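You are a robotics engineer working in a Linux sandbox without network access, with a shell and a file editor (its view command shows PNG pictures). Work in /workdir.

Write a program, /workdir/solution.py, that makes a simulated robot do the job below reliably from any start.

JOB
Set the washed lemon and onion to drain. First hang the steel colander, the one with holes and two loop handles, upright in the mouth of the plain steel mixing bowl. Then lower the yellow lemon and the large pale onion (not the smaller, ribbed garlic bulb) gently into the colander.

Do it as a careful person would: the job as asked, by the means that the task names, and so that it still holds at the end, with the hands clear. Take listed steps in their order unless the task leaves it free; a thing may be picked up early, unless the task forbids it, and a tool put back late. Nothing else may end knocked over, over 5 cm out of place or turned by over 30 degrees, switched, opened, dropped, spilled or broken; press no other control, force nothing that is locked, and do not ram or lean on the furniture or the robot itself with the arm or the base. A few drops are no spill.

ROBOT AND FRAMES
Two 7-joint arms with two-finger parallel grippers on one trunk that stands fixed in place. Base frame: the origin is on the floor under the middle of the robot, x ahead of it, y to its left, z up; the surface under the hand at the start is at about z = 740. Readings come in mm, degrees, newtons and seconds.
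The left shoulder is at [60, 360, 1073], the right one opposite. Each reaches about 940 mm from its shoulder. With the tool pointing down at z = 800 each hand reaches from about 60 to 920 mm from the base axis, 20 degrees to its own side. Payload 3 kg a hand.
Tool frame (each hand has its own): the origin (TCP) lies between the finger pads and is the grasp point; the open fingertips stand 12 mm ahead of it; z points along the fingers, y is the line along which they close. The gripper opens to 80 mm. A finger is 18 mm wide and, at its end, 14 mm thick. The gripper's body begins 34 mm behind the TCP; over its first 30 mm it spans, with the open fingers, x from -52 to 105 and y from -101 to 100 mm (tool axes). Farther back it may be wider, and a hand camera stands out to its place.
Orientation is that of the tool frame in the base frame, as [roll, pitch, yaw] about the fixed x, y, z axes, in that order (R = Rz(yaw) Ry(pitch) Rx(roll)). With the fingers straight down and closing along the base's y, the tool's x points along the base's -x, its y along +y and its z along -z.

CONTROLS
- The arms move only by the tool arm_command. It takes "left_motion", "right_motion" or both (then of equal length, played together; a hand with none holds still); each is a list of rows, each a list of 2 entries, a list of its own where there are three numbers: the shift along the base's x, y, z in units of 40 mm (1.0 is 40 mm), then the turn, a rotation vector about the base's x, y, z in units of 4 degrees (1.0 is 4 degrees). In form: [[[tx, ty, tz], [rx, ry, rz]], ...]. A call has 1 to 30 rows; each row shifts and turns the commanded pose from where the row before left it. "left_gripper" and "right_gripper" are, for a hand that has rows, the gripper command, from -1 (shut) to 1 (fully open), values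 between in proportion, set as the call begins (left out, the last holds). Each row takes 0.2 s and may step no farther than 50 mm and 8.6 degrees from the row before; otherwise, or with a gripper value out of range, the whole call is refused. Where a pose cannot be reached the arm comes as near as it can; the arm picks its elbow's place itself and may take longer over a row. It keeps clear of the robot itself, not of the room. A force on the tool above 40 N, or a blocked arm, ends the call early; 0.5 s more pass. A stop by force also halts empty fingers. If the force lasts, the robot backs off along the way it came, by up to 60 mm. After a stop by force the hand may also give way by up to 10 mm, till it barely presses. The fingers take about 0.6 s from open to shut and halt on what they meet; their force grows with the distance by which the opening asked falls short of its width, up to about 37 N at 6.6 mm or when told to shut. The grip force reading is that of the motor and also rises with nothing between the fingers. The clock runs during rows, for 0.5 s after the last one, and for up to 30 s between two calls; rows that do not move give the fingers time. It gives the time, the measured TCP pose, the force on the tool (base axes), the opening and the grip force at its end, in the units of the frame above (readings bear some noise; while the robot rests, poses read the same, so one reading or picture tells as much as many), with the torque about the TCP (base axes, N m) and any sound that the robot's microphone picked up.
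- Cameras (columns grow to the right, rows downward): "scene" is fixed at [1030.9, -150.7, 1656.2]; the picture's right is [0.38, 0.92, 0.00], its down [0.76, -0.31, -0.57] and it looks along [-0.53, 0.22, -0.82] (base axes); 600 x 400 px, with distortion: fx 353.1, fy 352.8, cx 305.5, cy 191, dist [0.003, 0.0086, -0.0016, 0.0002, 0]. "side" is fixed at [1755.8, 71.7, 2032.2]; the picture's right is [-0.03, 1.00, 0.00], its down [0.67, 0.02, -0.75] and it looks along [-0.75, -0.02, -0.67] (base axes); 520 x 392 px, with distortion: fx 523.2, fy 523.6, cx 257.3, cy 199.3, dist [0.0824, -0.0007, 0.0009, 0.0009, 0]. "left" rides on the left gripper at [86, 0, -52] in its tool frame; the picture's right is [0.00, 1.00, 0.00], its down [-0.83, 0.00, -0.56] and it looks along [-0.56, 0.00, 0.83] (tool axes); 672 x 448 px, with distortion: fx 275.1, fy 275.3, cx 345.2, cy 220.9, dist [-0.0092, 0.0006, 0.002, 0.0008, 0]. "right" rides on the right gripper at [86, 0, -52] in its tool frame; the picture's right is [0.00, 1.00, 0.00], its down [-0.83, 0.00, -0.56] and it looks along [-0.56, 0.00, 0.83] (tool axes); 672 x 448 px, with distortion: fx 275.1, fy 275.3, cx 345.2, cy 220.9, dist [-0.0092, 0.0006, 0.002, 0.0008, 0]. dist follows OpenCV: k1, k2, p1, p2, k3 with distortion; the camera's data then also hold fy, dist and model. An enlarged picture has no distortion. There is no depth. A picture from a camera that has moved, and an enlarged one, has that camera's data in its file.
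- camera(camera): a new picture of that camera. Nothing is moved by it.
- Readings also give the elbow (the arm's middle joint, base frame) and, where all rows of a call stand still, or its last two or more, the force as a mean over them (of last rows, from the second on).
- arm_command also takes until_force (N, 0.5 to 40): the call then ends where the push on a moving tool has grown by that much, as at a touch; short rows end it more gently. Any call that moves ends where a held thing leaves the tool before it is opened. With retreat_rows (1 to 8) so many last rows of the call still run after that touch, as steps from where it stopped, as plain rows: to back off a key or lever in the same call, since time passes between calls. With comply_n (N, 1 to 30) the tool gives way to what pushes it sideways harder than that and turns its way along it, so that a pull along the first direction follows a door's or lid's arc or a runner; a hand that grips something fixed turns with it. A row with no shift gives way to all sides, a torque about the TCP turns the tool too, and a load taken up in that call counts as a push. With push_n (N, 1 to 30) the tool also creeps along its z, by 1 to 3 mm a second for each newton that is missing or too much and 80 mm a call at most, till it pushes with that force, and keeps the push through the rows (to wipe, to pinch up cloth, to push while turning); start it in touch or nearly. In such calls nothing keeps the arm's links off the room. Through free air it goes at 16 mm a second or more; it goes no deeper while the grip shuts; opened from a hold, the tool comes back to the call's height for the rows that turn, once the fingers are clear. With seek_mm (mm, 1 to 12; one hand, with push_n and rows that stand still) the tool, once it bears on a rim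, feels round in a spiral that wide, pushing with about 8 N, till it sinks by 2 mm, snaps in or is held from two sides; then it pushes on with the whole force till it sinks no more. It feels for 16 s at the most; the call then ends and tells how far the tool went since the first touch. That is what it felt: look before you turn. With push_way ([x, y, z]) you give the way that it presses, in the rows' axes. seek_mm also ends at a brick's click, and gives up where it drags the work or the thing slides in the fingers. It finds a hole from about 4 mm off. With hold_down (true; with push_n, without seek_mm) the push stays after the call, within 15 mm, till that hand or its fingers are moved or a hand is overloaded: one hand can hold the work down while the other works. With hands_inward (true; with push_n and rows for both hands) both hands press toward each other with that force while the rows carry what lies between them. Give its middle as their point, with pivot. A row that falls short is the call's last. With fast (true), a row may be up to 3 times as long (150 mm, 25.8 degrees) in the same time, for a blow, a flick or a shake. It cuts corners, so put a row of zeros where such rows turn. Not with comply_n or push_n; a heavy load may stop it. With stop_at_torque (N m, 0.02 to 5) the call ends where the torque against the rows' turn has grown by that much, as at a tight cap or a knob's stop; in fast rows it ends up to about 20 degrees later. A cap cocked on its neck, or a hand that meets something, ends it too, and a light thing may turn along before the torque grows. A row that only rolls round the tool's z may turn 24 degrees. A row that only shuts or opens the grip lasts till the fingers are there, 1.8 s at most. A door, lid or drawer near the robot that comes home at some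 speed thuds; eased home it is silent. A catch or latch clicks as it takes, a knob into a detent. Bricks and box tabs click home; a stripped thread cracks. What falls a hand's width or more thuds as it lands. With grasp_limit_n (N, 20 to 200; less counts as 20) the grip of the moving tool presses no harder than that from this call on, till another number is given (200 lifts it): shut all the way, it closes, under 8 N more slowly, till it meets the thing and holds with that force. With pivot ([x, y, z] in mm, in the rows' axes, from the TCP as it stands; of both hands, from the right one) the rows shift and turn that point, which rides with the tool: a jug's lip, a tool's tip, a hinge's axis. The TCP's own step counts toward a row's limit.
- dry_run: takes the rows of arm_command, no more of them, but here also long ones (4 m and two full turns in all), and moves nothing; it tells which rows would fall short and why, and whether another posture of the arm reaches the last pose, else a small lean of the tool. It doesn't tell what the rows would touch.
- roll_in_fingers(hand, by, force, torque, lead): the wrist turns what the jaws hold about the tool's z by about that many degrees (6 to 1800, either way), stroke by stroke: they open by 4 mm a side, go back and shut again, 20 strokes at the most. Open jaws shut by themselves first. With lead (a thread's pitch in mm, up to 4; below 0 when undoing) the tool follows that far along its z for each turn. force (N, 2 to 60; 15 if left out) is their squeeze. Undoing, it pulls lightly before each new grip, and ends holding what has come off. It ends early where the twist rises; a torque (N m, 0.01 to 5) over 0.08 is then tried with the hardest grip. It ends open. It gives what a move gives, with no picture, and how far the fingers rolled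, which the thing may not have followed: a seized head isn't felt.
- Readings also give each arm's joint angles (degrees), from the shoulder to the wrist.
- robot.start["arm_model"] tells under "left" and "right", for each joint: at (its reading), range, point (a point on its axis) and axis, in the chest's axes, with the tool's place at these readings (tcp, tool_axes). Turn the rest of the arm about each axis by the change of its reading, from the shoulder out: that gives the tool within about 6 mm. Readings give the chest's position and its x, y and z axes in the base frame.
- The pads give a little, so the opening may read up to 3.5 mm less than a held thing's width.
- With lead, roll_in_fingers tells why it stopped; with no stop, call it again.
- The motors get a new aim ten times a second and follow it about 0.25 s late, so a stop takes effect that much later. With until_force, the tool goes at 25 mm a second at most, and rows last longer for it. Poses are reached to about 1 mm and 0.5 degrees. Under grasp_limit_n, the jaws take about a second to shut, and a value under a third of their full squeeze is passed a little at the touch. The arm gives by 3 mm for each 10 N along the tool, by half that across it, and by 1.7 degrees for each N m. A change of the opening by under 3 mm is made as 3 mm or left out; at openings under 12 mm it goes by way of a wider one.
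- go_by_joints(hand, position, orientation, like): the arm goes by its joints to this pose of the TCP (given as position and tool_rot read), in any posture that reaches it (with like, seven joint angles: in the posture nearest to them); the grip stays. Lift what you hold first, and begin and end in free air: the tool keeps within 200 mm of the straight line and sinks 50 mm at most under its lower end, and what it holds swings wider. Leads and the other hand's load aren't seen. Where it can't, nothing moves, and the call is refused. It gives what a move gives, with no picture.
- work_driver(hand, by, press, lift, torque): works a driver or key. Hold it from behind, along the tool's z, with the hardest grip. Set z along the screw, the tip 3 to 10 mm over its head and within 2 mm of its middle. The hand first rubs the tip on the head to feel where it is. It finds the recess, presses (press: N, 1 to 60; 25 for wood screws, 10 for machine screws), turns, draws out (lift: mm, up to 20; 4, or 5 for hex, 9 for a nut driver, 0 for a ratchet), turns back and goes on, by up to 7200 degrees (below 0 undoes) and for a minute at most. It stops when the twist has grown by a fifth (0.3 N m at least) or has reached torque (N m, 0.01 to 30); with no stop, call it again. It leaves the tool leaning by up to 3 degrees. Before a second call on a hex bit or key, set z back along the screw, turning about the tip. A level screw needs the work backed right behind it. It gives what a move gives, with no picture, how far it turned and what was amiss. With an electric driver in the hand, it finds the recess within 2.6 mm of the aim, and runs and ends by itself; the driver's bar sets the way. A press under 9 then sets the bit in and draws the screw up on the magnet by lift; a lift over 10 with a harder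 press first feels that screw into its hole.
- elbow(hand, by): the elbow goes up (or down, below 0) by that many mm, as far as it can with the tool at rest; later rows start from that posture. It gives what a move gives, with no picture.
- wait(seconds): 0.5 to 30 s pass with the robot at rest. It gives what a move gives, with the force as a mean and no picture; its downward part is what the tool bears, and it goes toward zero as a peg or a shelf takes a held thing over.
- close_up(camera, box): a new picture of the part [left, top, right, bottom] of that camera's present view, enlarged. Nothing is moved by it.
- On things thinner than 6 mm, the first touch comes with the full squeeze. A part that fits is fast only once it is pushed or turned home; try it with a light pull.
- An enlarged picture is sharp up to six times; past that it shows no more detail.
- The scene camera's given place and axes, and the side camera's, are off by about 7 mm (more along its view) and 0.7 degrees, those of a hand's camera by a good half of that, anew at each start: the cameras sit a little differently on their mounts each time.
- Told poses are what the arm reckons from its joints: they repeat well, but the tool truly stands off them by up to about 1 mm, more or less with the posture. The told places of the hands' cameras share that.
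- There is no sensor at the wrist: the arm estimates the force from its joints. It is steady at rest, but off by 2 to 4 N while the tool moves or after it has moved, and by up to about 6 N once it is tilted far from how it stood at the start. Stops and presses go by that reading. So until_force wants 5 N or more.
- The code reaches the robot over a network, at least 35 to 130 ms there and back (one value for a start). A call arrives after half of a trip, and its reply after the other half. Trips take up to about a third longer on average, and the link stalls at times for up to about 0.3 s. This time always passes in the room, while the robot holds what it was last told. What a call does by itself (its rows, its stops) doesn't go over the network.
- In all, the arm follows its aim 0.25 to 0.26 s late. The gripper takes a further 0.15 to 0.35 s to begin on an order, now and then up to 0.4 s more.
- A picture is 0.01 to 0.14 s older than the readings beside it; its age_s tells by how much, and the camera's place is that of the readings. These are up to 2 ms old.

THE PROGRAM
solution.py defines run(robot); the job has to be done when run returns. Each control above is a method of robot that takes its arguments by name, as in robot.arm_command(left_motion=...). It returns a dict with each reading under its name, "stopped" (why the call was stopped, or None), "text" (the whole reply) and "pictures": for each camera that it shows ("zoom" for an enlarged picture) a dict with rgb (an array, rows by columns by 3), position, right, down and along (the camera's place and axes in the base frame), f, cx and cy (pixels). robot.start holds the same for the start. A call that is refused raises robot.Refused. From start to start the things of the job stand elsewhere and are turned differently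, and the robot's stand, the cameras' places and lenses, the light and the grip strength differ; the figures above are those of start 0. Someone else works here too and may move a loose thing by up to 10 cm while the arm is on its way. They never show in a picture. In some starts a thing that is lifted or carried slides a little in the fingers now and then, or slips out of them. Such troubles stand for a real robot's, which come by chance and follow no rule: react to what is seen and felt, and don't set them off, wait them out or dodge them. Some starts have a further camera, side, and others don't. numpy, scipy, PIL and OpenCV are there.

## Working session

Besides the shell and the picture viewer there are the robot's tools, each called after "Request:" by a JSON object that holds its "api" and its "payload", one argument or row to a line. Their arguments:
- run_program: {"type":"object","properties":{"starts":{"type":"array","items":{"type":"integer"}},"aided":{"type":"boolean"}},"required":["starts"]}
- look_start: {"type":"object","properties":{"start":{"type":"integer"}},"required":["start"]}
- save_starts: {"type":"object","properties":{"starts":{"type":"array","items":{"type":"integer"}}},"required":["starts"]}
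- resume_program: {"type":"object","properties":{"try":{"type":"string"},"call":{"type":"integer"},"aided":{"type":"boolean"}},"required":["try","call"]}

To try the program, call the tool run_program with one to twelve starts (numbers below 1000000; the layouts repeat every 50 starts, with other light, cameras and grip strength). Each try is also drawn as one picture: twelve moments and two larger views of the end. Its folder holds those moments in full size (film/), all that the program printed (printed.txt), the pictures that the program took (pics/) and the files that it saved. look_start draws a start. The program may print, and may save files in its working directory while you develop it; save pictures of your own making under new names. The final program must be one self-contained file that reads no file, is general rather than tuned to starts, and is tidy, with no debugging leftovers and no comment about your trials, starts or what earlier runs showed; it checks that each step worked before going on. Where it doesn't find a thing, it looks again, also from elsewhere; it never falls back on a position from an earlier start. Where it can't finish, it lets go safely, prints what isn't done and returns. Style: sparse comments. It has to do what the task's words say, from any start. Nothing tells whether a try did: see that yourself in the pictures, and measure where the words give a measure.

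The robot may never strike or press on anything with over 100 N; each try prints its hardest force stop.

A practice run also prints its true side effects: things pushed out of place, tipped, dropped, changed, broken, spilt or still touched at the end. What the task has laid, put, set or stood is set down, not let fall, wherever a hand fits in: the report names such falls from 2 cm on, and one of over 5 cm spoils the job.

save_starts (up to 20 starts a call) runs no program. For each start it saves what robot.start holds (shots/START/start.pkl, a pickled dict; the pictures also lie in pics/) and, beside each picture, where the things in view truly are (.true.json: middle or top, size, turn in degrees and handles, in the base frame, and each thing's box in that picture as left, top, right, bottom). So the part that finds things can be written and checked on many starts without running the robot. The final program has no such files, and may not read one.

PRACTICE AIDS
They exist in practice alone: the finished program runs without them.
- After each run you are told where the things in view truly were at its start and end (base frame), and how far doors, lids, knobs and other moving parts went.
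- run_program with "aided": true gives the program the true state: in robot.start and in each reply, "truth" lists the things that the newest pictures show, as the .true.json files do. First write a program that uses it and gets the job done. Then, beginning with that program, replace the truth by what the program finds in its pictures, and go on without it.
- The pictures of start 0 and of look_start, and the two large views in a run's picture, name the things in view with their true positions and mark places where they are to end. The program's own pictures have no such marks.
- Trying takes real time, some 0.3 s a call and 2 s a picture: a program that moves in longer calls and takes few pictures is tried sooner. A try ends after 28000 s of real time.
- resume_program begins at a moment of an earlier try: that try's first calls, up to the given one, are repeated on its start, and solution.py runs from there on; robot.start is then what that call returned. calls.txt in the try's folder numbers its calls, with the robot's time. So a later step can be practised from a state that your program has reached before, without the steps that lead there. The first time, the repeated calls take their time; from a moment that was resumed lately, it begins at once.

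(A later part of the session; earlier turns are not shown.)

```bash
cd /workdir && ls -la . src dev && cat src/1_head.py
```

```text
.:
total 64
drwxr-xr-x 10 agent agent  4096 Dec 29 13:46 .
drwxr-xr-x 22 root  root   4096 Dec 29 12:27 ..
drwxr-xr-x  2 agent agent  4096 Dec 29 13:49 dev
drwxr-xr-x  3 agent agent  4096 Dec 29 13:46 old
drwxr-xr-x  2 agent agent  4096 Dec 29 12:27 pics
drwxr-xr-x 19 agent agent  4096 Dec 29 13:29 runs
drwxr-xr-x 32 agent agent  4096 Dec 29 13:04 shots
-rw-r--r--  1 agent agent 21933 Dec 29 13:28 solution.py
drwxr-xr-x  2 agent agent  4096 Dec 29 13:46 src
drwxr-xr-x  3 agent agent  4096 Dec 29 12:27 start0
drwxr-xr-x  2 agent agent  4096 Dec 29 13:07 view

dev:
total 56
drwxr-xr-x  2 agent agent 4096 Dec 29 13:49 .
drwxr-xr-x 10 agent agent 4096 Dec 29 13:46 ..
-rw-r--r--  1 agent agent 6155 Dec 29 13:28 aided_job.py
-rw-r--r--  1 agent agent 2579 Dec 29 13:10 base.py
-rw-r--r--  1 agent agent 2818 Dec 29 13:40 calib.pkl
-rw-r--r--  1 agent agent 2331 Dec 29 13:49 data.py
-rw-r--r--  1 agent agent  605 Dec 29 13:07 mont.py
-rw-r--r--  1 agent agent 1068 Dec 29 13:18 prof.py
-rw-r--r--  1 agent agent 1738 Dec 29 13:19 rel.py
-rw-r--r--  1 agent agent 1672 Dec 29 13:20 rel2.py
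-rw-r--r--  1 agent agent 1262 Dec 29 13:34 rel3.py
-rw-r--r--  1 agent agent 1970 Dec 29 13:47 t_fruit.py
-rw-r--r--  1 agent agent  828 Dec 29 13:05 tab.py

src:
total 48
drwxr-xr-x  2 agent agent  4096 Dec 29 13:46 .
drwxr-xr-x 10 agent agent  4096 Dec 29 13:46 ..
-rw-r--r--  1 agent agent  6650 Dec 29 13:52 1_head.py
-rw-r--r--  1 agent agent 12732 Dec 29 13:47 2_vision.py
-rw-r--r--  1 agent agent  5598 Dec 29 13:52 3_hand.py
-rw-r--r--  1 agent agent  7107 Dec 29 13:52 4_plan.py
"""Hang the colander in the mixing bowl, then lower the lemon and the onion into it.

Lengths are in mm and angles in degrees, in the base frame unless said otherwise.
A pose is a pair of position and rotation matrix.
"""
from dataclasses import dataclass, field, replace
from functools import cached_property
from itertools import islice, product

import cv2
import numpy as np
from scipy.optimize import least_squares
from scipy.spatial.transform import Rotation

TABLE = 740.0
UP = np.array([0.0, 0.0, 1.0])
DOWN = np.diag([-1.0, 1.0, -1.0])
ORIGIN = (np.zeros(3), np.eye(3))

# How high a thing's reference point is over the table that it stands on.
HEIGHTS = {"colander": 111.5, "bowl": 109.5, "lemon": 28.2, "onion": 29.0}
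# Vessels, as (radius, height over the rim). The lip is the inner edge of the rim's flange.
LIPS = {"colander": (101.3, -2.1), "bowl": (107.7, -3.3)}
WALLS = {"colander": np.array([(0, -92.5), (46, -92.5), (54, -89.5), (65, -80.5), (74.5, -70), (82, -59.5),
                               (89, -45), (94, -29.5), (97, -16.5), (99.5, -2.5), (104.5, -1)]),
         "bowl": np.array([(78, -80), (93, -60), (102, -40), (107, -20), (112.5, -1)])}
WALL_SLOPE = 12.0
HANDLE = np.array([(104, -30), (116, -29), (127, -26), (132, -19), (132, -6),
                   (132, 6), (132, 19), (127, 26), (116, 29), (104, 30)])
NESTED_RISE = 13.5
HANG_DIP = 2.5
MOST_TILT = 9.0
# Fruit: half axes, and the least and most yellowness, redness and brightness against the table top.
FRUITS = {"lemon": np.array([40.0, 29.0, 27.5]), "onion": np.array([36.8, 36.8, 32.0])}
HUES = {"lemon": ((0.6, 0.03, -0.9), (3.0, 0.42, 1.0)), "onion": ((0.17, 0.02, -0.75), (0.55, 0.18, 1.0))}
# The least and most opening that shows a thing is held, and the squeeze in N.
GRIPS = {"colander": (1.2, 12, 200), "lemon": (42, 72, 20), "onion": (60, 78.5, 28)}

# How far a fit may shift and turn a thing, along and about x, y and z.
STANDING = np.array([50, 50, 0.5, 0.1, 0.1, 0.1])
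NESTED = np.array([15, 15, 4, 8, 8, 0.1])
PINCHED = np.array([3, 1, 5, 3, 15, 3])
LYING = np.array([30, 30, 0.5, 0.5, 0.5, 60])
CRADLED = np.array([30, 30, 4, 0.5, 0.5, 60])
GRIPPED = np.array([10, 2, 10, 1, 20, 10])

# The hand behind its fingers, as x, y and z ranges in the tool frame.
HAND_BOXES = [((-19, 19), (-95, 95), (-44, -34)), ((-20, 20), (-102, 102), (-111, -43)),
              ((-27, 27), (-50, 50), (-111, -50)), ((-52, -27), (-16, 16), (-88, -48)),
              ((72, 106), (-13, 13), (-80, -46))]
WRIST_BOX = ((-46, 46), (-46, 46), (-260, -105))
WRIST_REACH = 716.0
WRIST_TURN = 140.0
CAMERA_MOUNT = np.array([86.0, 0.0, -52.0])
OPEN_PADS = np.array([(0.8, 44.8, 1.6), (0.8, -44.8, 1.6)])


class Unfinished(Exception):
    """A step can't be done."""


def unit(v):
    return v / np.linalg.norm(v, axis=-1, keepdims=True)


def turn(axis, angle):
    return Rotation.from_euler(axis, angle, degrees=True).as_matrix()


def spin(vector):
    return Rotation.from_rotvec(vector, degrees=True).as_matrix()


def spin_of(matrix):
    return Rotation.from_matrix(matrix).as_rotvec(degrees=True)


def heading(angle):
    a = np.radians(angle)
    return np.stack([np.cos(a), np.sin(a), 0 * a], -1)


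def bearing(v):
    return np.degrees(np.arctan2(v[1], v[0]))


def wrap(angle, period=360.0):
    return (angle + period / 2) % period - period / 2


def flat(v):
    return np.hypot(v[..., 0], v[..., 1])


def swing(axis):
    """The shortest rotation vector that takes the vertical to this axis."""
    about = np.cross(UP, axis)
    sine = np.linalg.norm(about)
    return about / max(sine, 1e-9) * np.degrees(np.arctan2(sine, axis[2]))


def finger_boxes(opening):
    inner = opening / 2
    finger = [((-9, 9), (inner, inner + 14), (-6, 12)), ((-10, 10), (inner + 6, inner + 20), (-22, -6)),
              ((-10, 10), (inner + 12, inner + 26), (-34, -20))]
    return np.array(finger + [(x, (-y[1], -y[0]), z) for x, y, z in finger], float)


def hand_boxes(opening):
    return np.vstack([HAND_BOXES, finger_boxes(opening)])


@dataclass
class Thing:
    """A vessel by the middle of its rim, or a fruit by its middle.

    The colander's handles and the lemon's long axis lie along the frame's x.
    The score tells how much of its outline a fit found, from 0 to 1.
    """
    kind: str
    centre: np.ndarray
    frame: np.ndarray = field(default_factory=lambda: np.eye(3))
    score: float = 0.0

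    @property
    def tilt(self):
        return np.linalg.norm(swing(self.frame[:, 2]))

    @property
    def rise(self):
        return self.centre[2] - TABLE - HEIGHTS[self.kind]

    def distance(self, other):
        return np.linalg.norm(self.centre - other.centre)

    def place(self, points):
        return self.centre + points @ self.frame.T

    def ring(self, radius, height, angles):
        return self.place(radius * heading(angles) + height * UP)

    def outline(self, eye, angles):
        """Points on a vessel's lip, or on the edge of a fruit as seen from the eye."""
        if self.kind in LIPS:
            return self.ring(*LIPS[self.kind], angles)
        shape = self.frame * FRUITS[self.kind] @ self.frame.T
        eye = np.linalg.solve(shape, eye - self.centre)
        square = max(eye @ eye, 1.1)
        circle = heading(angles) @ spin(swing(unit(eye))).T * np.sqrt(1 - 1 / square) + eye / square
        return self.centre + circle @ shape

    def carried(self, begin, end):
        """Where the thing is once a frame fixed to it has gone from one pose to the other."""
        rotation = end[1] @ begin[1].T
        return replace(self, centre=end[0] + rotation @ (self.centre - begin[0]), frame=rotation @ self.frame)

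    def nudged(self, change, pivot=None):
        """Shifted and turned by six numbers, in the pivot's axes or about its own middle."""
        origin, axes = pivot or (self.centre, np.eye(3))
        return self.carried((origin, axes), (origin + axes @ change[:3], axes @ spin(change[3:])))

    def surface(self):
        if self.kind in FRUITS:
            circle = heading(np.arange(0, 360, 15.0))
            ball = np.vstack([np.cos(a) * circle + np.sin(a) * UP for a in np.radians(range(-75, 76, 25))])
            return self.place(ball * (FRUITS[self.kind] + [3, 0, 2]))
        points = [self.ring(radius + 2, height + 1, np.arange(0, 360, 4.0)) for radius, height in WALLS[self.kind]]
        if self.kind == "colander":
            loop = np.c_[HANDLE, np.zeros(len(HANDLE))]
            points.append(self.place(np.vstack([loop, -loop])))
        return np.vstack(points)


def standing(kind, place):
    return Thing(kind, np.array([place[0], place[1], TABLE + HEIGHTS[kind]]))
```

```bash
cd /workdir && cat src/2_vision.py
```

```text
def sample(image, pixels):
    rows = pixels.reshape(-1, pixels.shape[-2], 2).astype(np.float32)
    values = cv2.remap(image, rows[..., 0], rows[..., 1], cv2.INTER_LINEAR, borderMode=cv2.BORDER_REPLICATE)
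    return values.reshape(pixels.shape[:-1] + image.shape[2:])


def blur(image, sigma):
    return cv2.GaussianBlur(image, (0, 0), sigma)


def soften(misses, scale):
    """Residuals under which a least-squares fit pays little heed to outliers."""
    return scale * np.sign(misses) * np.sqrt(np.log1p((misses / scale) ** 2))


def peaks(scores, count, spacing):
    """(row, column) of the highest local maxima."""
    tops = np.argwhere((scores > 0) & (scores == cv2.dilate(scores, np.ones((spacing, spacing), np.uint8))))
    return tops[np.argsort(-scores[tuple(tops.T)])[:count]]


def plane_grid(centre, frame, reach, pitch):
    ticks = np.arange(-reach, reach + pitch / 2, pitch)
    return centre + np.stack(np.meshgrid(ticks, ticks), -1) @ frame[:, :2].T


def crossing(points, directions):
    """The point nearest to the lines through these points."""
    across = np.eye(3) - directions[:, :, None] * directions[:, None]
    return np.linalg.solve(across.sum(0), (across @ points[..., None]).sum(0)[:, 0])


@dataclass
class Camera:
    """What is learnt about a hand's camera: its place in the tool frame, its turn on the mount, its white."""
    mount: np.ndarray = field(default_factory=CAMERA_MOUNT.copy)
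    twist: np.ndarray = field(default_factory=lambda: np.eye(3))
    white: np.ndarray | None = None
    calibrated: bool = False


class View:
    """A picture from a hand's camera, with the fingers masked out."""

    def __init__(self, picture, camera, pose, opening):
        self.camera, self.pose = camera, pose
        self.rgb = np.asarray(picture["rgb"], np.float32)
        self.told_axes = np.array([picture["right"], picture["down"], picture["along"]], float)
        self.focal, self.middle = picture["f"], np.array([picture["cx"], picture["cy"]])
        self.dist = np.array(picture.get("dist", [0.0] * 4)[:4])
        self.grey = blur(self.rgb.mean(2), 0.6) + 25
        self.mask = np.zeros(self.grey.shape, np.float32)
        self.mask[2:-2, 2:-2] = 1
        for box in finger_boxes(opening):
            self.hide(pose[0] + np.array(list(product(*(box + [-2, 2])))) @ pose[1].T)

    @property
    def position(self):
        return self.pose[0] + self.pose[1] @ self.camera.mount

    @property
    def axes(self):
        return self.camera.twist @ self.told_axes

    def distort(self, plane):
        k1, k2, p1, p2 = self.dist
        square = (plane ** 2).sum(-1, keepdims=True)
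        return plane * (1 + k1 * square + k2 * square ** 2 + 2 * plane @ [[p2], [p1]]) + square * [p2, p1]

    def project(self, points):
        local = (points - self.position) @ self.axes.T
        plane = np.clip(local[..., :2] / np.maximum(local[..., 2:], 1e-3), -3, 3)
        return self.middle + self.focal * self.distort(plane)

    def rays(self, pixels):
        plane = (pixels - self.middle) / self.focal
        plane = 2 * plane - self.distort(plane)
        return unit(plane @ self.axes[:2] + self.axes[2])

    def on_level(self, pixels, height):
        rays = self.rays(pixels)
        return self.position + rays * (height - self.position[2]) / np.minimum(rays[..., 2:], -0.05)

    def hide(self, points):
        cv2.fillConvexPoly(self.mask, cv2.convexHull(self.project(points).astype(np.int32)), 0)
        return self

    def shows(self, pixels):
        return sample(self.mask, pixels) > 0.99

    @cached_property
    def hues(self):
        """Yellowness, redness and brightness as logarithms, against the bare table top."""
        red, green, blue = cv2.split(np.log(blur(self.rgb, 0.8) + 10))
        hues = np.dstack([(red + green) / 2 - blue, red - green, green])
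        if self.camera.white is None:
            pixels = self.project(plane_grid(np.array([660, self.position[1], TABLE]), np.eye(3), 240, 8))
            table = sample(hues, pixels)[self.shows(pixels)]
            self.camera.white = np.median(table[table[:, 0] <= np.percentile(table[:, 0], 35)], 0)
        return hues - self.camera.white


def find_pads(views):
    """The pixels of the two open finger pads, which alone stay dark in all views, or None."""
    view = views[0]
    brightest = blur(np.max([each.rgb.max(2) for each in views], 0), 0.7)
    found = []
    for left, top in view.project(view.pose[0] + OPEN_PADS @ view.pose[1].T).astype(int) - 80:
        patch = brightest[top:top + 160, left:left + 160]
        dark = (patch < 1.65 * cv2.boxFilter(patch, -1, (25, 41)).min()).astype(np.uint8)
        _, _, stats, middles = cv2.connectedComponentsWithStats(cv2.morphologyEx(dark, cv2.MORPH_OPEN, np.ones((7, 7))))
        found += [middle + (left, top) for (_, _, width, height, area), middle in zip(stats[1:], middles[1:])
                  if 58 < height < 92 and 0.62 < width / height < 0.95 and 0.44 < area / height ** 2 < 0.66][:1]
    return np.array(found) if len(found) == 2 else None


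def calibrate(views, rims):
    """Fit the camera's mount to its open pads and to one level rim as seen in differently turned views."""
    view, camera = views[0], views[0].camera
    pads, centres = find_pads(views), [each.project(rim.centre) for each, rim in zip(views, rims)]

    def misses(twist):
        camera.twist = spin(twist)
        camera.mount = crossing(OPEN_PADS, view.rays(pads) @ view.pose[1])
        places = np.array([each.on_level(pixel, rim.centre[2]) for each, pixel, rim in zip(views, centres, rims)])
        pad_misses = view.project(view.pose[0] + OPEN_PADS @ view.pose[1].T) - pads
        return np.r_[(places - places.mean(0)).ravel(), 2 * pad_misses.ravel(), twist]

    if pads is not None:
        camera.calibrated = abs(misses(least_squares(misses, np.zeros(3)).x)).max() < 2.5
        if not camera.calibrated:
            misses(np.zeros(3))


def find_edges(view, thing, reach):
    """Edges within reach of the thing's expected outline.

    Gives their angles round the outline, their pixels and normals, and the share of the outline in view.
    Offsets along the normals count in pixels, or in mm where those are the larger.
    """
    angles = np.arange(0, 360, 3.0)
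    before, pixels, after = (view.project(thing.outline(view.position, angles + step)) for step in (-1, 0, 1))
    along = unit(after - before + 1e-9)
    normals = along[:, ::-1] * [-1, 1]
    sizes = np.clip(view.focal / ((thing.outline(view.position, angles) - view.position) @ view.axes[2]), 1, 4)[:, None]
    offsets = np.arange(-reach - 1, reach + 1.1, 0.5)
    lines = pixels[:, None] + offsets[:, None] * (normals * sizes)[:, None]
    if thing.kind in LIPS:
        grey = np.median([sample(view.grey, lines + step * along[:, None]) for step in (-4, -2, 0, 2, 4)], 0)
        contrast = np.maximum(grey[:, 4:] - grey[:, :-4], 0) / grey.mean(1, keepdims=True)
    else:
        hues = np.mean([sample(view.hues, lines + step * (along * sizes)[:, None]) for step in (-1.5, 0, 1.5)], 0)
        hues = np.minimum(hues, 0.6) * [2, 2, 0.7]
        contrast = np.linalg.norm(hues[:, 4:] - hues[:, :-4], axis=-1)
    offsets = offsets[2:-2]
    best = (np.sqrt(contrast) * np.exp(-(offsets / reach) ** 2 / 2)).argmax(1)
    shown = view.shows(lines).all(1)
    found = shown & (contrast[np.arange(len(best)), best] > 0.1)
    pixels = pixels + offsets[best, None] * normals * sizes
    return angles[found], pixels[found], (normals / sizes)[found], shown.mean()


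def fruit_coloured(view, kind, pixels):
    hues, (least, most) = sample(view.hues, pixels), HUES[kind]
    return ((hues > least) & (hues < most)).all(-1)


def fit(views, guess, freedom, pivot=None, change=(0, 0, 0, 0, 0, 0)):
    """Fit a thing's outline to the views, setting out from the guess as nudged by change."""
    def offsets(change):
        thing = guess.nudged(change, pivot)
        return np.concatenate([((view.project(thing.outline(view.position, angles)) - pixels) * normals).sum(1)
                               for view, (angles, pixels, normals, _) in zip(views, edges)])

    change = np.array(change, float)
    for reach in (12, 8, 5, 4) if guess.kind in LIPS else (8, 6, 4, 4):
        edges = [find_edges(view, guess.nudged(change, pivot), reach) for view in views]
        change = least_squares(lambda x: np.r_[soften(offsets(x), reach / 4) / 3, x / freedom], change, max_nfev=6).x
    thing = guess.nudged(change, pivot)
    edges = [find_edges(view, thing, 5) for view in views]
    matched = abs(offsets(change)) < (1.4 if thing.kind in LIPS else 2.0)
    thing.score = matched.sum() / 120 / max(sum(edge[3] for edge in edges), 0.2)
    if thing.kind in FRUITS:
        pixels = views[0].project(thing.place(plane_grid(*ORIGIN, 0.5, 0.1) * FRUITS[thing.kind]))
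        shown = views[0].shows(pixels)
        thing.score *= min(1.0, (fruit_coloured(views[0], thing.kind, pixels) & shown).sum() / max(0.8 * shown.sum(), 20))
    return thing


def best_of(things):
    return max(things, key=lambda thing: thing.score)


def rim_places(view, guess, reach):
    """The likeliest places for a rim like the guess, in its plane and within reach of it."""
    radius = LIPS[guess.kind][0]
    grid = plane_grid(guess.centre, guess.frame, reach + 120, 2.0)
    spokes = plane_grid(*ORIGIN, 120, 2.0) / radius
    ring = np.exp(-((flat(spokes) - 1) / 0.025) ** 2)
    ring /= ring.sum()
    pixels = view.project(grid)
    slopes, mask = np.gradient(blur(np.log(sample(view.grey, pixels)), 0.8))[::-1], view.shows(pixels) * 1.0
    weight = mask / (np.hypot(*slopes) + 0.05)
    votes = sum(cv2.filter2D(slopes[i] * weight, -1, ring * spokes[..., i]) for i in (0, 1))
    scores = (votes / (cv2.filter2D(mask, -1, ring) + 0.25))[60:-60, 60:-60]
    return [replace(guess, centre=grid[row + 60, column + 60]) for row, column in peaks(scores, 4, 15)]


def is_steel(view, vessel):
    pixels = view.project(np.vstack([vessel.ring(radius, 0, np.arange(0, 360, 6.0)) for radius in (70, 80, 90)]))
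    inside = sample(view.hues, pixels)[view.shows(pixels)]
    return len(inside) > 0 and np.median(abs(inside[:, :2]).sum(1)) < 0.28


def has_holes(view, vessel):
    floor = plane_grid(vessel.place(-92 * UP), vessel.frame, 20, 1.0)
    shade = np.log(sample(view.grey, view.project(floor)))
    return np.std(shade - blur(shade, 3)) > 0.012


def with_handles(views, colander):
    """The colander, turned about its axis to where the wire handles are seen."""
    steps = np.linspace(0.7, len(HANDLE) - 1.7, 30)
    wire = np.stack([np.interp(steps, range(len(HANDLE)), column) for column in HANDLE.T], -1)
    normals = unit(np.gradient(wire, axis=0))[:, ::-1] * [-1, 1]
    strips = np.dstack([wire[:, None] + np.arange(-4, 5)[:, None] * normals[:, None], np.full((30, 9), -2.0)])
    points = colander.place(np.array([strips @ turn("z", angle).T for angle in range(0, 360, 2)]))
    scores = 0
    for view in views:
        pixels = view.project(points)
        colours = np.log(sample(view.rgb, pixels) + 25)
        bends = 2 * colours[:, :, 2:-2] - colours[:, :, :-4] - colours[:, :, 4:]
        ridges = np.log(np.linalg.norm(bends, axis=-1).max(2) + 0.02)
        scores = scores + (np.minimum(ridges - np.median(ridges), 1.5) * view.shows(pixels).all(2)).sum(1)
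    return replace(colander, frame=colander.frame @ turn("z", 2 * (scores[:90] + scores[90:]).argmax()))


def spot_fruit(view, guess, reach, freedom):
    """The fruit of the guess's kind that best fits the view, about level with the guess and within reach of it."""
    grid = plane_grid(guess.centre, np.eye(3), reach + 60, 2.0)
    pixels = view.project(grid)
    coloured = (fruit_coloured(view, guess.kind, pixels) & view.shows(pixels)) * 1.0
    radius = FRUITS[guess.kind].mean() / 2
    scores = (blur(coloured, 0.6 * radius) - blur(coloured, radius) - 0.08)[30:-30, 30:-30]
    fits = [fit([view], Thing(guess.kind, grid[row + 30, column + 30], turn("z", angle)), freedom)
            for row, column in peaks(scores, 5, 15) for angle in ((0, 60, 120) if guess.kind == "lemon" else (0,))]
    return best_of(fits + [replace(guess, score=0.0)])


def find_clutter(views, centre):
    """Points round centre through which no view sees the bare table top."""
    points = np.vstack([plane_grid(np.r_[centre[:2], TABLE + height], np.eye(3), 150, 10).reshape(-1, 3)
                        for height in range(12, 130, 12)])
    for view in views:
        if len(points):
            pixels = view.project(points)
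            yellow, red, bright = sample(view.hues, pixels).T
            points = points[~(view.shows(pixels) & (abs(yellow) + abs(red) < 0.07) & (bright > -0.6))]
    return points
```

```bash
cd /workdir && cat src/3_hand.py src/4_plan.py
```

```text
def backed(pose, distance):
    return pose[0] - distance * pose[1][:, 2], pose[1]


def shifted(pose, shift):
    return pose[0] + shift, pose[1]


def lifted_to(pose, height):
    return shifted(pose, max(0.0, height - pose[0][2]) * UP)


def camera_pose(eye, target, yaw):
    """The pose whose camera stands at eye and sees target clear of the fingers."""
    rotation = spin(swing(unit(eye - target))) @ turn("z", yaw) @ turn("y", 26) @ DOWN
    return eye - rotation @ CAMERA_MOUNT, rotation


class Hand:
    """One arm with its gripper and camera. pose is where the TCP is, aim where it was told to be."""

    def __init__(self, robot, name):
        self.robot, self.name, self.camera = robot, name, Camera()
        self.side = 1 if name == "left" else -1
        start = robot.start
        joint = np.array(start["arm_model"][name]["point"][1])
        self.shoulder = np.array(start["chest position"]) + joint @ np.array(start["chest axes"])
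        self.read(start)
        self.aim = self.pose
        self.held = self.taken_at = None

    def read(self, reply):
        self.pose = np.array(reply[f"{self.name}_position"], float), turn("xyz", reply[f"{self.name}_tool_rot"])
        self.opening = reply[f"{self.name}_opening"]

    def look(self):
        return View(self.robot.camera(camera=self.name)["pictures"][self.name], self.camera, self.pose, self.opening)

    def mid_yaw(self, position):
        return bearing(position - self.shoulder) - 45 * self.side

    def split(self, pose):
        """A pose's yaw, within the wrist's range, its lean, and how far the yaw is off mid-range."""
        lean = swing(-pose[1][:, 2])
        off = wrap(bearing(spin(-lean) @ -pose[1][:, 0]) - self.mid_yaw(pose[0]))
        return self.mid_yaw(pose[0]) + off, lean, abs(off)

    def wrist(self, pose):
        along = pose[1][..., 2]
        flange = pose[0] - 207 * along
        back = self.shoulder - flange
        return flange + 88 * unit(back - (back * along).sum(-1, keepdims=True) * along)

    def overreach(self, pose):
        return np.linalg.norm(self.wrist(pose) - self.shoulder, axis=-1) - WRIST_REACH

    def may_reach(self, pose):
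        return self.overreach(pose) < 0 and self.split(pose)[2] < WRIST_TURN

    def rows(self, poses, step, step_angle, ease):
        rows, last = [], self.aim
        for goal in poses:
            begin = last
            (yaw0, lean0, _), (yaw1, lean1, _) = self.split(begin), self.split(goal)
            size = max(np.linalg.norm(goal[0] - begin[0]) / step,
                       (abs(yaw1 - yaw0) + np.linalg.norm(lean1 - lean0)) / step_angle)
            paces = np.ones(max(1, int(np.ceil(size))))
            if ease and size > 1:
                paces = np.r_[0.4, paces, 0.4]
            for s in np.cumsum(paces) / paces.sum():
                pose = (begin[0] + s * (goal[0] - begin[0]),
                        spin(lean0 + s * (lean1 - lean0)) @ turn("z", yaw0 + s * (yaw1 - yaw0)) @ DOWN)
                rows.append([((pose[0] - last[0]) / 40).tolist(), (spin_of(pose[1] @ last[1].T) / 4).tolist()])
                last = pose
        return rows

    def reaches(self, *poses):
        if not all(self.may_reach(pose) for pose in poses):
            return False
        try:
            reply = self.robot.dry_run(**{f"{self.name}_motion": self.rows(poses, 400, 45, False)})
        except self.robot.Refused:
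            return False
        return "fall short" not in reply["text"]

    def is_at(self, pose):
        return np.linalg.norm(self.pose[0] - pose[0]) < 3 and np.linalg.norm(spin_of(self.pose[1] @ pose[1].T)) < 2.5

    def command(self, rows, opening=None, **options):
        if opening is not None:
            options[f"{self.name}_gripper"] = min(opening, 80) / 40 - 1
        reply = self.robot.arm_command(**{f"{self.name}_motion": rows}, **options)
        self.read(reply)
        if reply["stopped"]:
            self.aim = self.pose
        return not reply["stopped"]

    def move(self, *poses, step=35.0, **options):
        """Go through the poses; tells whether the last was reached without a stop."""
        for _ in range(2):
            rows = self.rows(poses, step, 7.5, "until_force" not in options)
            if not all(self.command(rows[first:first + 30], **options) for first in range(0, len(rows), 30)):
                return False
            if self.is_at(poses[-1]):
                self.aim = poses[-1]
                return True
            self.aim, poses = self.pose, poses[-1:]
        return False

    def travel(self, pose, **options):
        """Go to a pose by way of the free air over the things on the table."""
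        height = TABLE + (255 if self.held and self.held.kind == "colander" else 210)
        way = [lifted_to(self.aim, height)] if self.aim[0][2] < height - 5 else []
        way += [lifted_to(pose, height)] if pose[0][2] < height - 5 else []
        return self.move(*way, pose, step=25 if self.held else 38, **options)

    def grip(self, opening, **options):
        self.command([[[0, 0, 0], [0, 0, 0]]] * 5, opening, **options)

    def holds(self):
        return self.held is not None and GRIPS[self.held.kind][0] < self.opening < GRIPS[self.held.kind][1]

    def load(self, pose=None):
        return self.held.carried(ORIGIN, pose or self.pose)

    def release_opening(self):
        return 26 if self.held.kind == "colander" else min(80, self.opening + 10)

    def release(self):
        self.grip(self.release_opening() if self.holds() else 40)
        self.held = None
        self.move(backed(self.aim, 30), step=8)
def box_edges(boxes, spacing):
    points = []
    for box in boxes:
        ticks = [np.linspace(low, high, int(np.ceil((high - low) / spacing)) + 1) for low, high in box]
        grid = np.stack(np.meshgrid(*ticks), -1).reshape(-1, 3)
        points.append(grid[((grid == box[:, 0]) | (grid == box[:, 1])).sum(1) >= 2])
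    return np.vstack(points)


def hand_gaps(hand, pose, opening, points):
    """Each point's distance from the hand on its way in along its z, and from the forearm."""
    boxes = np.vstack([hand_boxes(opening), [WRIST_BOX]])
    boxes[:, 2, 0] = -260
    local = ((points - pose[0]) @ pose[1])[:, None]
    beyond = np.maximum(boxes[..., 0] - local, local - boxes[..., 1])
    gaps = (np.linalg.norm(np.maximum(beyond, 0), axis=2) + np.minimum(beyond.max(2), 0)).min(1)
    wrist = hand.wrist(pose)
    forearm = unit(hand.shoulder + 150 * UP - wrist)
    nearest = wrist + np.clip((points - wrist) @ forearm, 0, 300)[:, None] * forearm
    return np.minimum(gaps, np.linalg.norm(points - nearest, axis=1) - 68)


def lowest(pose, opening):
    return pose[0][2] + (hand_boxes(opening) * pose[1][2][:, None]).min(2).sum(1).min()


def ranked(plans):
    return [plan[1:] for plan in sorted(plans, key=lambda plan: plan[0])]


def plan_pinches(hand, colander, solid):
    """Pinches of the colander's wall, clear of its handles and with the flange behind the pads."""
    plans = []
    for angle, flip in product(np.arange(0, 360, 10.0), (90, -90)):
        off_side = abs(wrap(angle - 90, 180))
        pose = (colander.ring(98.0, -11.5, angle),
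                colander.frame @ turn("z", angle) @ turn("y", WALL_SLOPE) @ turn("z", flip) @ DOWN)
        if off_side > 50 or not hand.may_reach(pose) or lowest(pose, 36) < TABLE + 8:
            continue
        gap = hand_gaps(hand, pose, 36, solid).min()
        if gap > 0:
            facing = abs(wrap(bearing(pose[0] - colander.centre) - bearing(hand.shoulder - colander.centre)))
            plans.append((off_side / 2 + facing / 4 + hand.split(pose)[2] / 8 + max(0, 30 - gap) - pose[0][2], pose, 36))
    return ranked(plans)


def plan_hangs(hand, held, bowl):
    """Poses that hold the colander in the bowl's mouth, as low as the outer finger allows."""
    plans = []
    outward = unit(-held.centre @ held.frame * [1, 1, 0])
    dip = spin(HANG_DIP * np.cross(outward, UP))
    for angle in range(0, 360, 10):
        rotation = turn("z", angle) @ dip @ held.frame.T
        pose = (bowl.centre + NESTED_RISE * UP - rotation @ held.centre, rotation)
        pose = shifted(pose, max(0.0, bowl.centre[2] + 2 - lowest(pose, 3)) * UP)
        if hand.may_reach(pose):
            facing = abs(wrap(bearing(pose[0] - bowl.centre) - bearing(hand.shoulder - bowl.centre)))
            yaw, _, off = hand.split(pose)
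            plans.append((max(0, facing - 45) + max(0, off - 100) + abs(yaw - hand.split(hand.aim)[0]) / 4, pose))
    return ranked(plans)


def plan_grasps(hand, fruit, solid, clutter):
    """Grasps of a fruit round its widest part. For the onion the hand leans, to clear its pointed top."""
    solid = np.vstack([solid[flat(solid - fruit.centre) < 380][::2], solid[:1]])
    lemon = fruit.kind == "lemon"
    pitches = (-30, -15, 0, 12, 22, 30, 38) if lemon else (-44, -36, -30, 30, 35, 38)
    plans = []
    for yaw, pitch, roll in product(range(0, 360, 10), pitches, (0, -8, 8, -15, 15, -21, 21)):
        if lemon:
            askew = abs(wrap(yaw - bearing(fruit.frame[:, 0]), 180))
            opening, depth = min(80, 74 + askew / 5), 1.0 + np.hypot(pitch, roll) / 15
            cost = askew ** 2 / 40 + abs(pitch) / 4 + abs(roll) / 2
        else:
            opening, depth = 80, np.interp(abs(pitch), (30, 35, 38), (9.0, 5.5, 4.5))
            cost = 3 * depth + abs(pitch - 10) / 6 + abs(roll) / 2
        rotation = turn("z", yaw) @ turn("y", pitch) @ turn("x", roll) @ DOWN
        pose = (fruit.centre - depth * rotation[:, 2], rotation)
        headroom = lowest(pose, opening) - TABLE - max(0.0, fruit.rise - 5)
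        if cost > 80 or headroom < 2.5 or not hand.may_reach(pose):
            continue
        gap = hand_gaps(hand, pose, opening, solid).min()
        if gap > 2:
            cost += max(0, 15 - gap) ** 2 / 4 + max(0, 8 - headroom)
            cost += hand.split(pose)[2] / 12 + max(0, hand.overreach(pose) + 14)
            cost += 2 * np.sqrt(np.clip(8 - hand_gaps(hand, pose, opening, clutter), 0, 20).sum())
            plans.append((cost, pose, opening))
    return ranked(plans)


def resting_heights(points, inside, margin):
    """How high sets of points must be lifted to clear the colander and the fruit inside, in its frame."""
    ground = np.interp(flat(points) + margin, *WALLS["colander"].T) + margin
    for fruit in inside:
        half, turned = FRUITS[fruit.kind] + margin, turn("z", bearing(fruit.frame[:, 0]))
        cap = 1 - (((points - fruit.centre) @ turned[:, :2] / half[:2]) ** 2).sum(-1)
        ground = np.maximum(ground, np.where(cap > 0, fruit.centre[2] + half[2] * np.sqrt(abs(cap)), -np.inf))
    return (ground - points[..., 2]).max(-1)


def plan_releases(hand, colander, inside):
    """Poses that bring the held fruit lowest into the colander, each with how much lower it may feel its way.

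    The hand is as wide as the colander, so it has to lean: one end dips in, the other stays over the rim.
    A first fruit goes to one side, to leave room for the second.
    """
    inside = [fruit.carried((colander.centre, colander.frame), ORIGIN) for fruit in inside]
    body = box_edges(hand_boxes(hand.release_opening()), 6) - hand.held.centre
    skin = hand.held.surface() - hand.held.centre
    mid_yaw = hand.mid_yaw(colander.centre) - bearing(colander.frame[:, 0])
    yaw_now = hand.split(hand.aim)[0] - hand.mid_yaw(colander.centre)
    limits = np.array([50, 50, WRIST_TURN - 20, 24, 24])
    random = np.random.default_rng(0)
    trials = random.uniform(-limits, limits, (2000, 5))
    for spread in (0.12, 0.08, 0.05, 0.03, 0.02, 0.01):
        local = turn("ZXY", trials[:, 2:] + [mid_yaw, 0, 0]) @ DOWN
        places = np.c_[trials[:, :2], np.zeros(len(trials))]
        rest = resting_heights(places[:, None] + skin @ local.swapaxes(1, 2), inside, 0.0)
        limit = resting_heights(places[:, None] + body @ local.swapaxes(1, 2), inside, 3.0)
        middles = colander.place(places + np.outer(np.maximum(rest, limit), UP))
        rotations = colander.frame @ local
        positions = middles - rotations @ hand.held.centre
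        costs = (middles[:, 2] + np.maximum(limit - rest, 0) / 4 + flat(trials[:, 3:]) / 10
                 + abs(trials[:, 2] - yaw_now) / 50 + np.maximum(hand.overreach((positions, rotations)) + 20, 0)
                 + (0 if inside else np.maximum(35 - flat(places), 0)))
        best = np.argsort(costs)[:60]
        trials = np.vstack([trials[best], np.repeat(trials[best], 8, 0) + spread * limits * random.normal(size=(480, 5))])
        trials = np.clip(trials, -limits, limits)
    return [((positions[i], rotations[i]), np.clip(rest[i] - limit[i] + 3, 3, 10)) for i in best[::6]]
```

```bash
cd /workdir && cat dev/aided_job.py dev/data.py
```

```text
import pickle, json, time
np.set_printoptions(precision=1,suppress=True,linewidth=200)
ONION_DEPTH=4.0
_F=open('dev.txt','w')
_print=print
def print(*a): _print(*a,file=_F,flush=True)
class View:
    def __init__(s,pic,*a): s.pic=pic
class Spy:
    def __init__(s,robot):
        s.r=robot; s.start=robot.start; s.Refused=robot.Refused; s.T={}; s.log=[]; s.tag='start'; s.last={}; s.take(robot.start)
    def take(s,o):
        s.last.update({k:v for k,v in o.items() if k not in('pictures','truth','text')})
        for t in o.get('truth',[]): s.T[t['name']]=t
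        for c,p in o.get('pictures',{}).items():
            s.log.append(dict(tag=s.tag,cam=c,pic=p,read=dict(s.last),truth=o.get('truth')))
    def __getattr__(s,n):
        def f(**k):
            o=getattr(s.r,n)(**k); s.take(o)
            if n=='arm_command':
                h='left' if 'left_motion' in k else 'right'
                if o['stopped']: print('  STOP',o['clock'],h,o[h+'_position'],o['stopped'][:150])
                extra={a:b for a,b in o.items() if 'sound' in a or 'heard' in a}
                if extra: print('  SOUND',extra)
            return o
        return f
def tv(r,kind):
    t=r.T['colander' if kind=='colander' else 'steel mixing bowl']
    return Vessel(kind,np.array(t['centre'])+[0,0,55.3 if kind=='colander' else 54.5],UP.copy(),1,t['yaw'] if kind=='colander' else None)
def tf(r,kind):
    t=r.T[kind]
    return Fruit(kind,np.array(t['centre'])-[0,0,5 if kind=='onion' else 0],t['yaw'],1.0)
def run(robot):
    r=Spy(robot)
    try: job(r)
    finally: pickle.dump(r.log,open('log.pkl','wb'))
def job(r):
    L,Rh=Hand(r,'left'),Hand(r,'right')
    def see(h,tag,*names):
        r.tag=tag; h.look()
        print(tag,h.name,r.last['clock'],h.pose[0],'open',h.opening,'F',r.last[h.name+'_force'],[(n[:3],r.T[n]['centre'],r.T[n]['yaw'],r.T[n]['tilt']) for n in names])
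    for h,y in((L,230),(Rh,-220)):
        h.move(camera_pose(np.array([480,y,TABLE]),0,-20,520)); see(h,'survey')
    Rh.move(camera_pose(np.array([760,-190,TABLE]),0,130,450)); see(Rh,'survey2')
    bowl=tv(r,'bowl'); col=tv(r,'colander')
    Rh.move(camera_pose(bowl.centre+[0,0,40],100,420,320)); see(Rh,'watch')
    for k in range(5):
        col=tv(r,'colander'); bowl=tv(r,'bowl')
        g=next(p for p in plan_pinches(L,col,bowl.surface()) if L.reaches(backed(p,130),p))
        ok=True
        for d in (130,36,0):
            ok=L.move(backed(g,d),opening=36,**({'guard':6,'step':5} if d==0 else {}))
            see(L,f'colapp{d}','colander')
            if not ok or np.linalg.norm(tv(r,'colander').centre-col.centre)>3: ok=False; break
        if ok: break
        L.move(backed(g,130))
    L.grip(0); see(L,'pinched','colander')
    L.move(raised(g,25),step=8); see(L,'collift','colander')
    L.move(raised(g,135),step=20); see(L,'colup','colander')
    rel=(g[0]-col.centre)
    see(Rh,'watchup','steel mixing bowl'); bowl=tv(r,'bowl')
    want=bearing(L.shoulder-bowl.centre); a=wrap(want-bearing(rel)); a=a-np.clip(a,-45,45)
    for da in (0,-20,20,-40,40):
        Z=turn('z',a+da); put=(bowl.centre+SEATED_RISE*UP+Z@rel,Z@g[1])
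        if L.reaches(raised(put,128),put): break
    L.move(raised(put,128),step=25); see(Rh,'watchover','colander','steel mixing bowl'); see(L,'over')
    b2=tv(r,'bowl'); put=(put[0]+b2.centre-bowl.centre,put[1])
    L.move(raised(put,128)); L.move(raised(put,45),step=15); see(Rh,'watchlow','colander','steel mixing bowl')
    L.move(raised(put,8),guard=5,step=2); see(Rh,'watchtouch','colander','steel mixing bowl'); print('   touch at',L.pose[0][2]-put[0][2])
    L.grip(26); see(Rh,'watchopen','colander','steel mixing bowl')
    L.move(backed(L.aim,50),step=12); L.rise(1000); see(L,'hung','colander','steel mixing bowl'); see(Rh,'hung')
    bowl=tv(r,'bowl')
    L.move(camera_pose(bowl.centre,-100,420,350),opening=80); see(L,'hungwatch')
    Rh.move(camera_pose(bowl.centre,0,120,330)); see(Rh,'hungtop')
    other=None
    for kind in ('lemon','onion'):
      for attempt in range(5):
        col=tv(r,'colander'); bowl=tv(r,'bowl'); f=tf(r,kind)
        solid=np.vstack([col.surface(),bowl.surface()]+([tf(r,'onion').surface()] if kind=='lemon' else []))
        t=time.process_time(); plans=plan_grasps(Rh,f,solid,np.zeros((0,3))); print('plans',len(plans),time.process_time()-t)
        g,w=next(p for p in plans if Rh.reaches(at_height(backed(p[0],120),930),backed(p[0],120),p[0]))
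        print('   grasp',Rh.split(g),w,'dir',f.direction,'stretch',Rh.stretch(g))
        Rh.rise(930); Rh.move(at_height(backed(g,120),930),opening=w)
        for d in (120,55,0):
            ok=Rh.move(backed(g,d),**({'guard':6,'step':5} if d==0 else {}))
            see(Rh,f'{kind}app{d}',kind)
            if np.linalg.norm(tf(r,kind).centre-f.centre)>6: ok=None; break
        if ok is None: Rh.move(backed(g,120)); continue
        print('   depth',(f.centre-Rh.pose[0])@Rh.pose[1])
        Rh.grip(0); see(Rh,kind+'shut',kind); w=Rh.opening
        held=(tf(r,kind).centre-Rh.pose[0])@Rh.pose[1]
        ok=Rh.move(backed(g,40),step=12) and Rh.move(at_height(backed(g,40),930),step=20); see(Rh,kind+'up',kind)
        if Rh.opening<40: print('LOST'); Rh.grip(80); Rh.rise(1000); see(Rh,'lost',kind); continue
        see(L,kind+'watch','colander'); col=tv(r,'colander')
        w=min(80,w+9)
        put=next(p for p in plan_releases(Rh,col,kind,held,w,other) if Rh.reaches(at_height(p,935),p))
        Rh.move(at_height(put,935),step=25); see(L,kind+'watchover','colander',kind); see(Rh,kind+'over')
        if Rh.opening<40: print('LOST'); Rh.grip(80); Rh.rise(1000); see(Rh,'lost',kind); continue
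        Rh.move(raised(put,40),step=12)
        Rh.move(raised(put,-10),guard=5,step=2); see(Rh,kind+'touch',kind,'colander','steel mixing bowl'); print('   touch at',Rh.pose[0][2]-put[0][2])
        Rh.grip(w); see(Rh,kind+'open',kind,'colander')
        Rh.move(backed(Rh.aim,25),step=8); Rh.rise(950); see(Rh,kind+'left',kind,'colander')
        Rh.move(camera_pose(bowl.centre,0,100,300),opening=80); see(Rh,kind+'in','lemon','onion','colander','steel mixing bowl'); see(L,kind+'in')
        other=tf(r,kind)
        break
import pickle,glob,json,numpy as np,cv2,types,sys,time
np.set_printoptions(precision=1,suppress=True,linewidth=220)
def logs(pattern='runs/0*/log.pkl'):
    for f in sorted(glob.glob(pattern)):
        yield f.split('/')[1],pickle.load(open(f,'rb'))
def save(name,ims,nc,labels=None):
    h=max(i.shape[0] for i in ims); w=max(i.shape[1] for i in ims); out=[]
    for k,i in enumerate(ims):
        if i.ndim==2: i=np.dstack([i]*3)
        c=np.zeros((h,w,3),np.uint8); c[:i.shape[0],:i.shape[1]]=np.clip(i,0,255)
        if labels: cv2.putText(c,str(labels[k]),(4,14),0,0.45,(255,0,255),1)
        out.append(c)
    while len(out)%nc: out.append(np.zeros_like(out[0]))
    cv2.imwrite('view/'+name+'.png',np.vstack([np.hstack(out[i:i+nc]) for i in range(0,len(out),nc)])[...,::-1])
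def lib():
    m=types.ModuleType('lib'); sys.modules['lib']=m
    for f in sorted(glob.glob('src/*.py')):
        exec(compile(open(f).read(),f,'exec'),m.__dict__)
    return m
def mkview(m,e,cam):
    n=e['cam']; pose=(np.array(e['read'][n+'_position'],float),m.turn('xyz',e['read'][n+'_tool_rot']))
    v=m.View(e['pic'],cam,pose,e['read'][n+'_opening']); v.tag=e['tag']; v.cam=n; v.T={t['name']:t for t in (e['truth'] or [])}; v.read=e['read']; v.seen=e.get('seen'); return v
CAL=pickle.load(open('dev/calib.pkl','rb'))
def views(m,L,tags=None,name=None):
    T={}
    for e in L:
        e['seen']={t['name'] for t in e['truth'] or []}; T.update({t['name']:t for t in e['truth'] or []}); e['truth']=list(T.values())
    H={n:m.Camera() for n in('left','right')}
    for n,h in H.items():
        if (name,n) in CAL: h.twist=m.spin(CAL[name,n][0]); h.mount=CAL[name,n][1]
        for e in [e for e in L if e['cam']==n and e['tag']!='start'][:1]: mkview(m,e,h).hues
    return H,[mkview(m,e,H[e['cam']]) for e in L if e['cam'] in H and (tags is None or tags(e['tag']))]
def true(m,v,kind):
    t=v.T['steel mixing bowl' if kind=='bowl' else kind]
    return m.Thing(kind,np.array(t['centre'])+[0,0,dict(colander=55.3,bowl=54.5,onion=-10,lemon=0)[kind]],m.turn('z',t['yaw']),1)
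def draw(v,P,im=None,c=(255,0,0)):
    im=v.rgb.copy() if im is None else im
    for p in v.project(P):
        if abs(p).max()<2000: cv2.circle(im,(int(p[0]+.5),int(p[1]+.5)),0,c,-1)
    return im
def horizon(m,v,f): return f.outline(v.position,np.arange(0,360,3.0))
```

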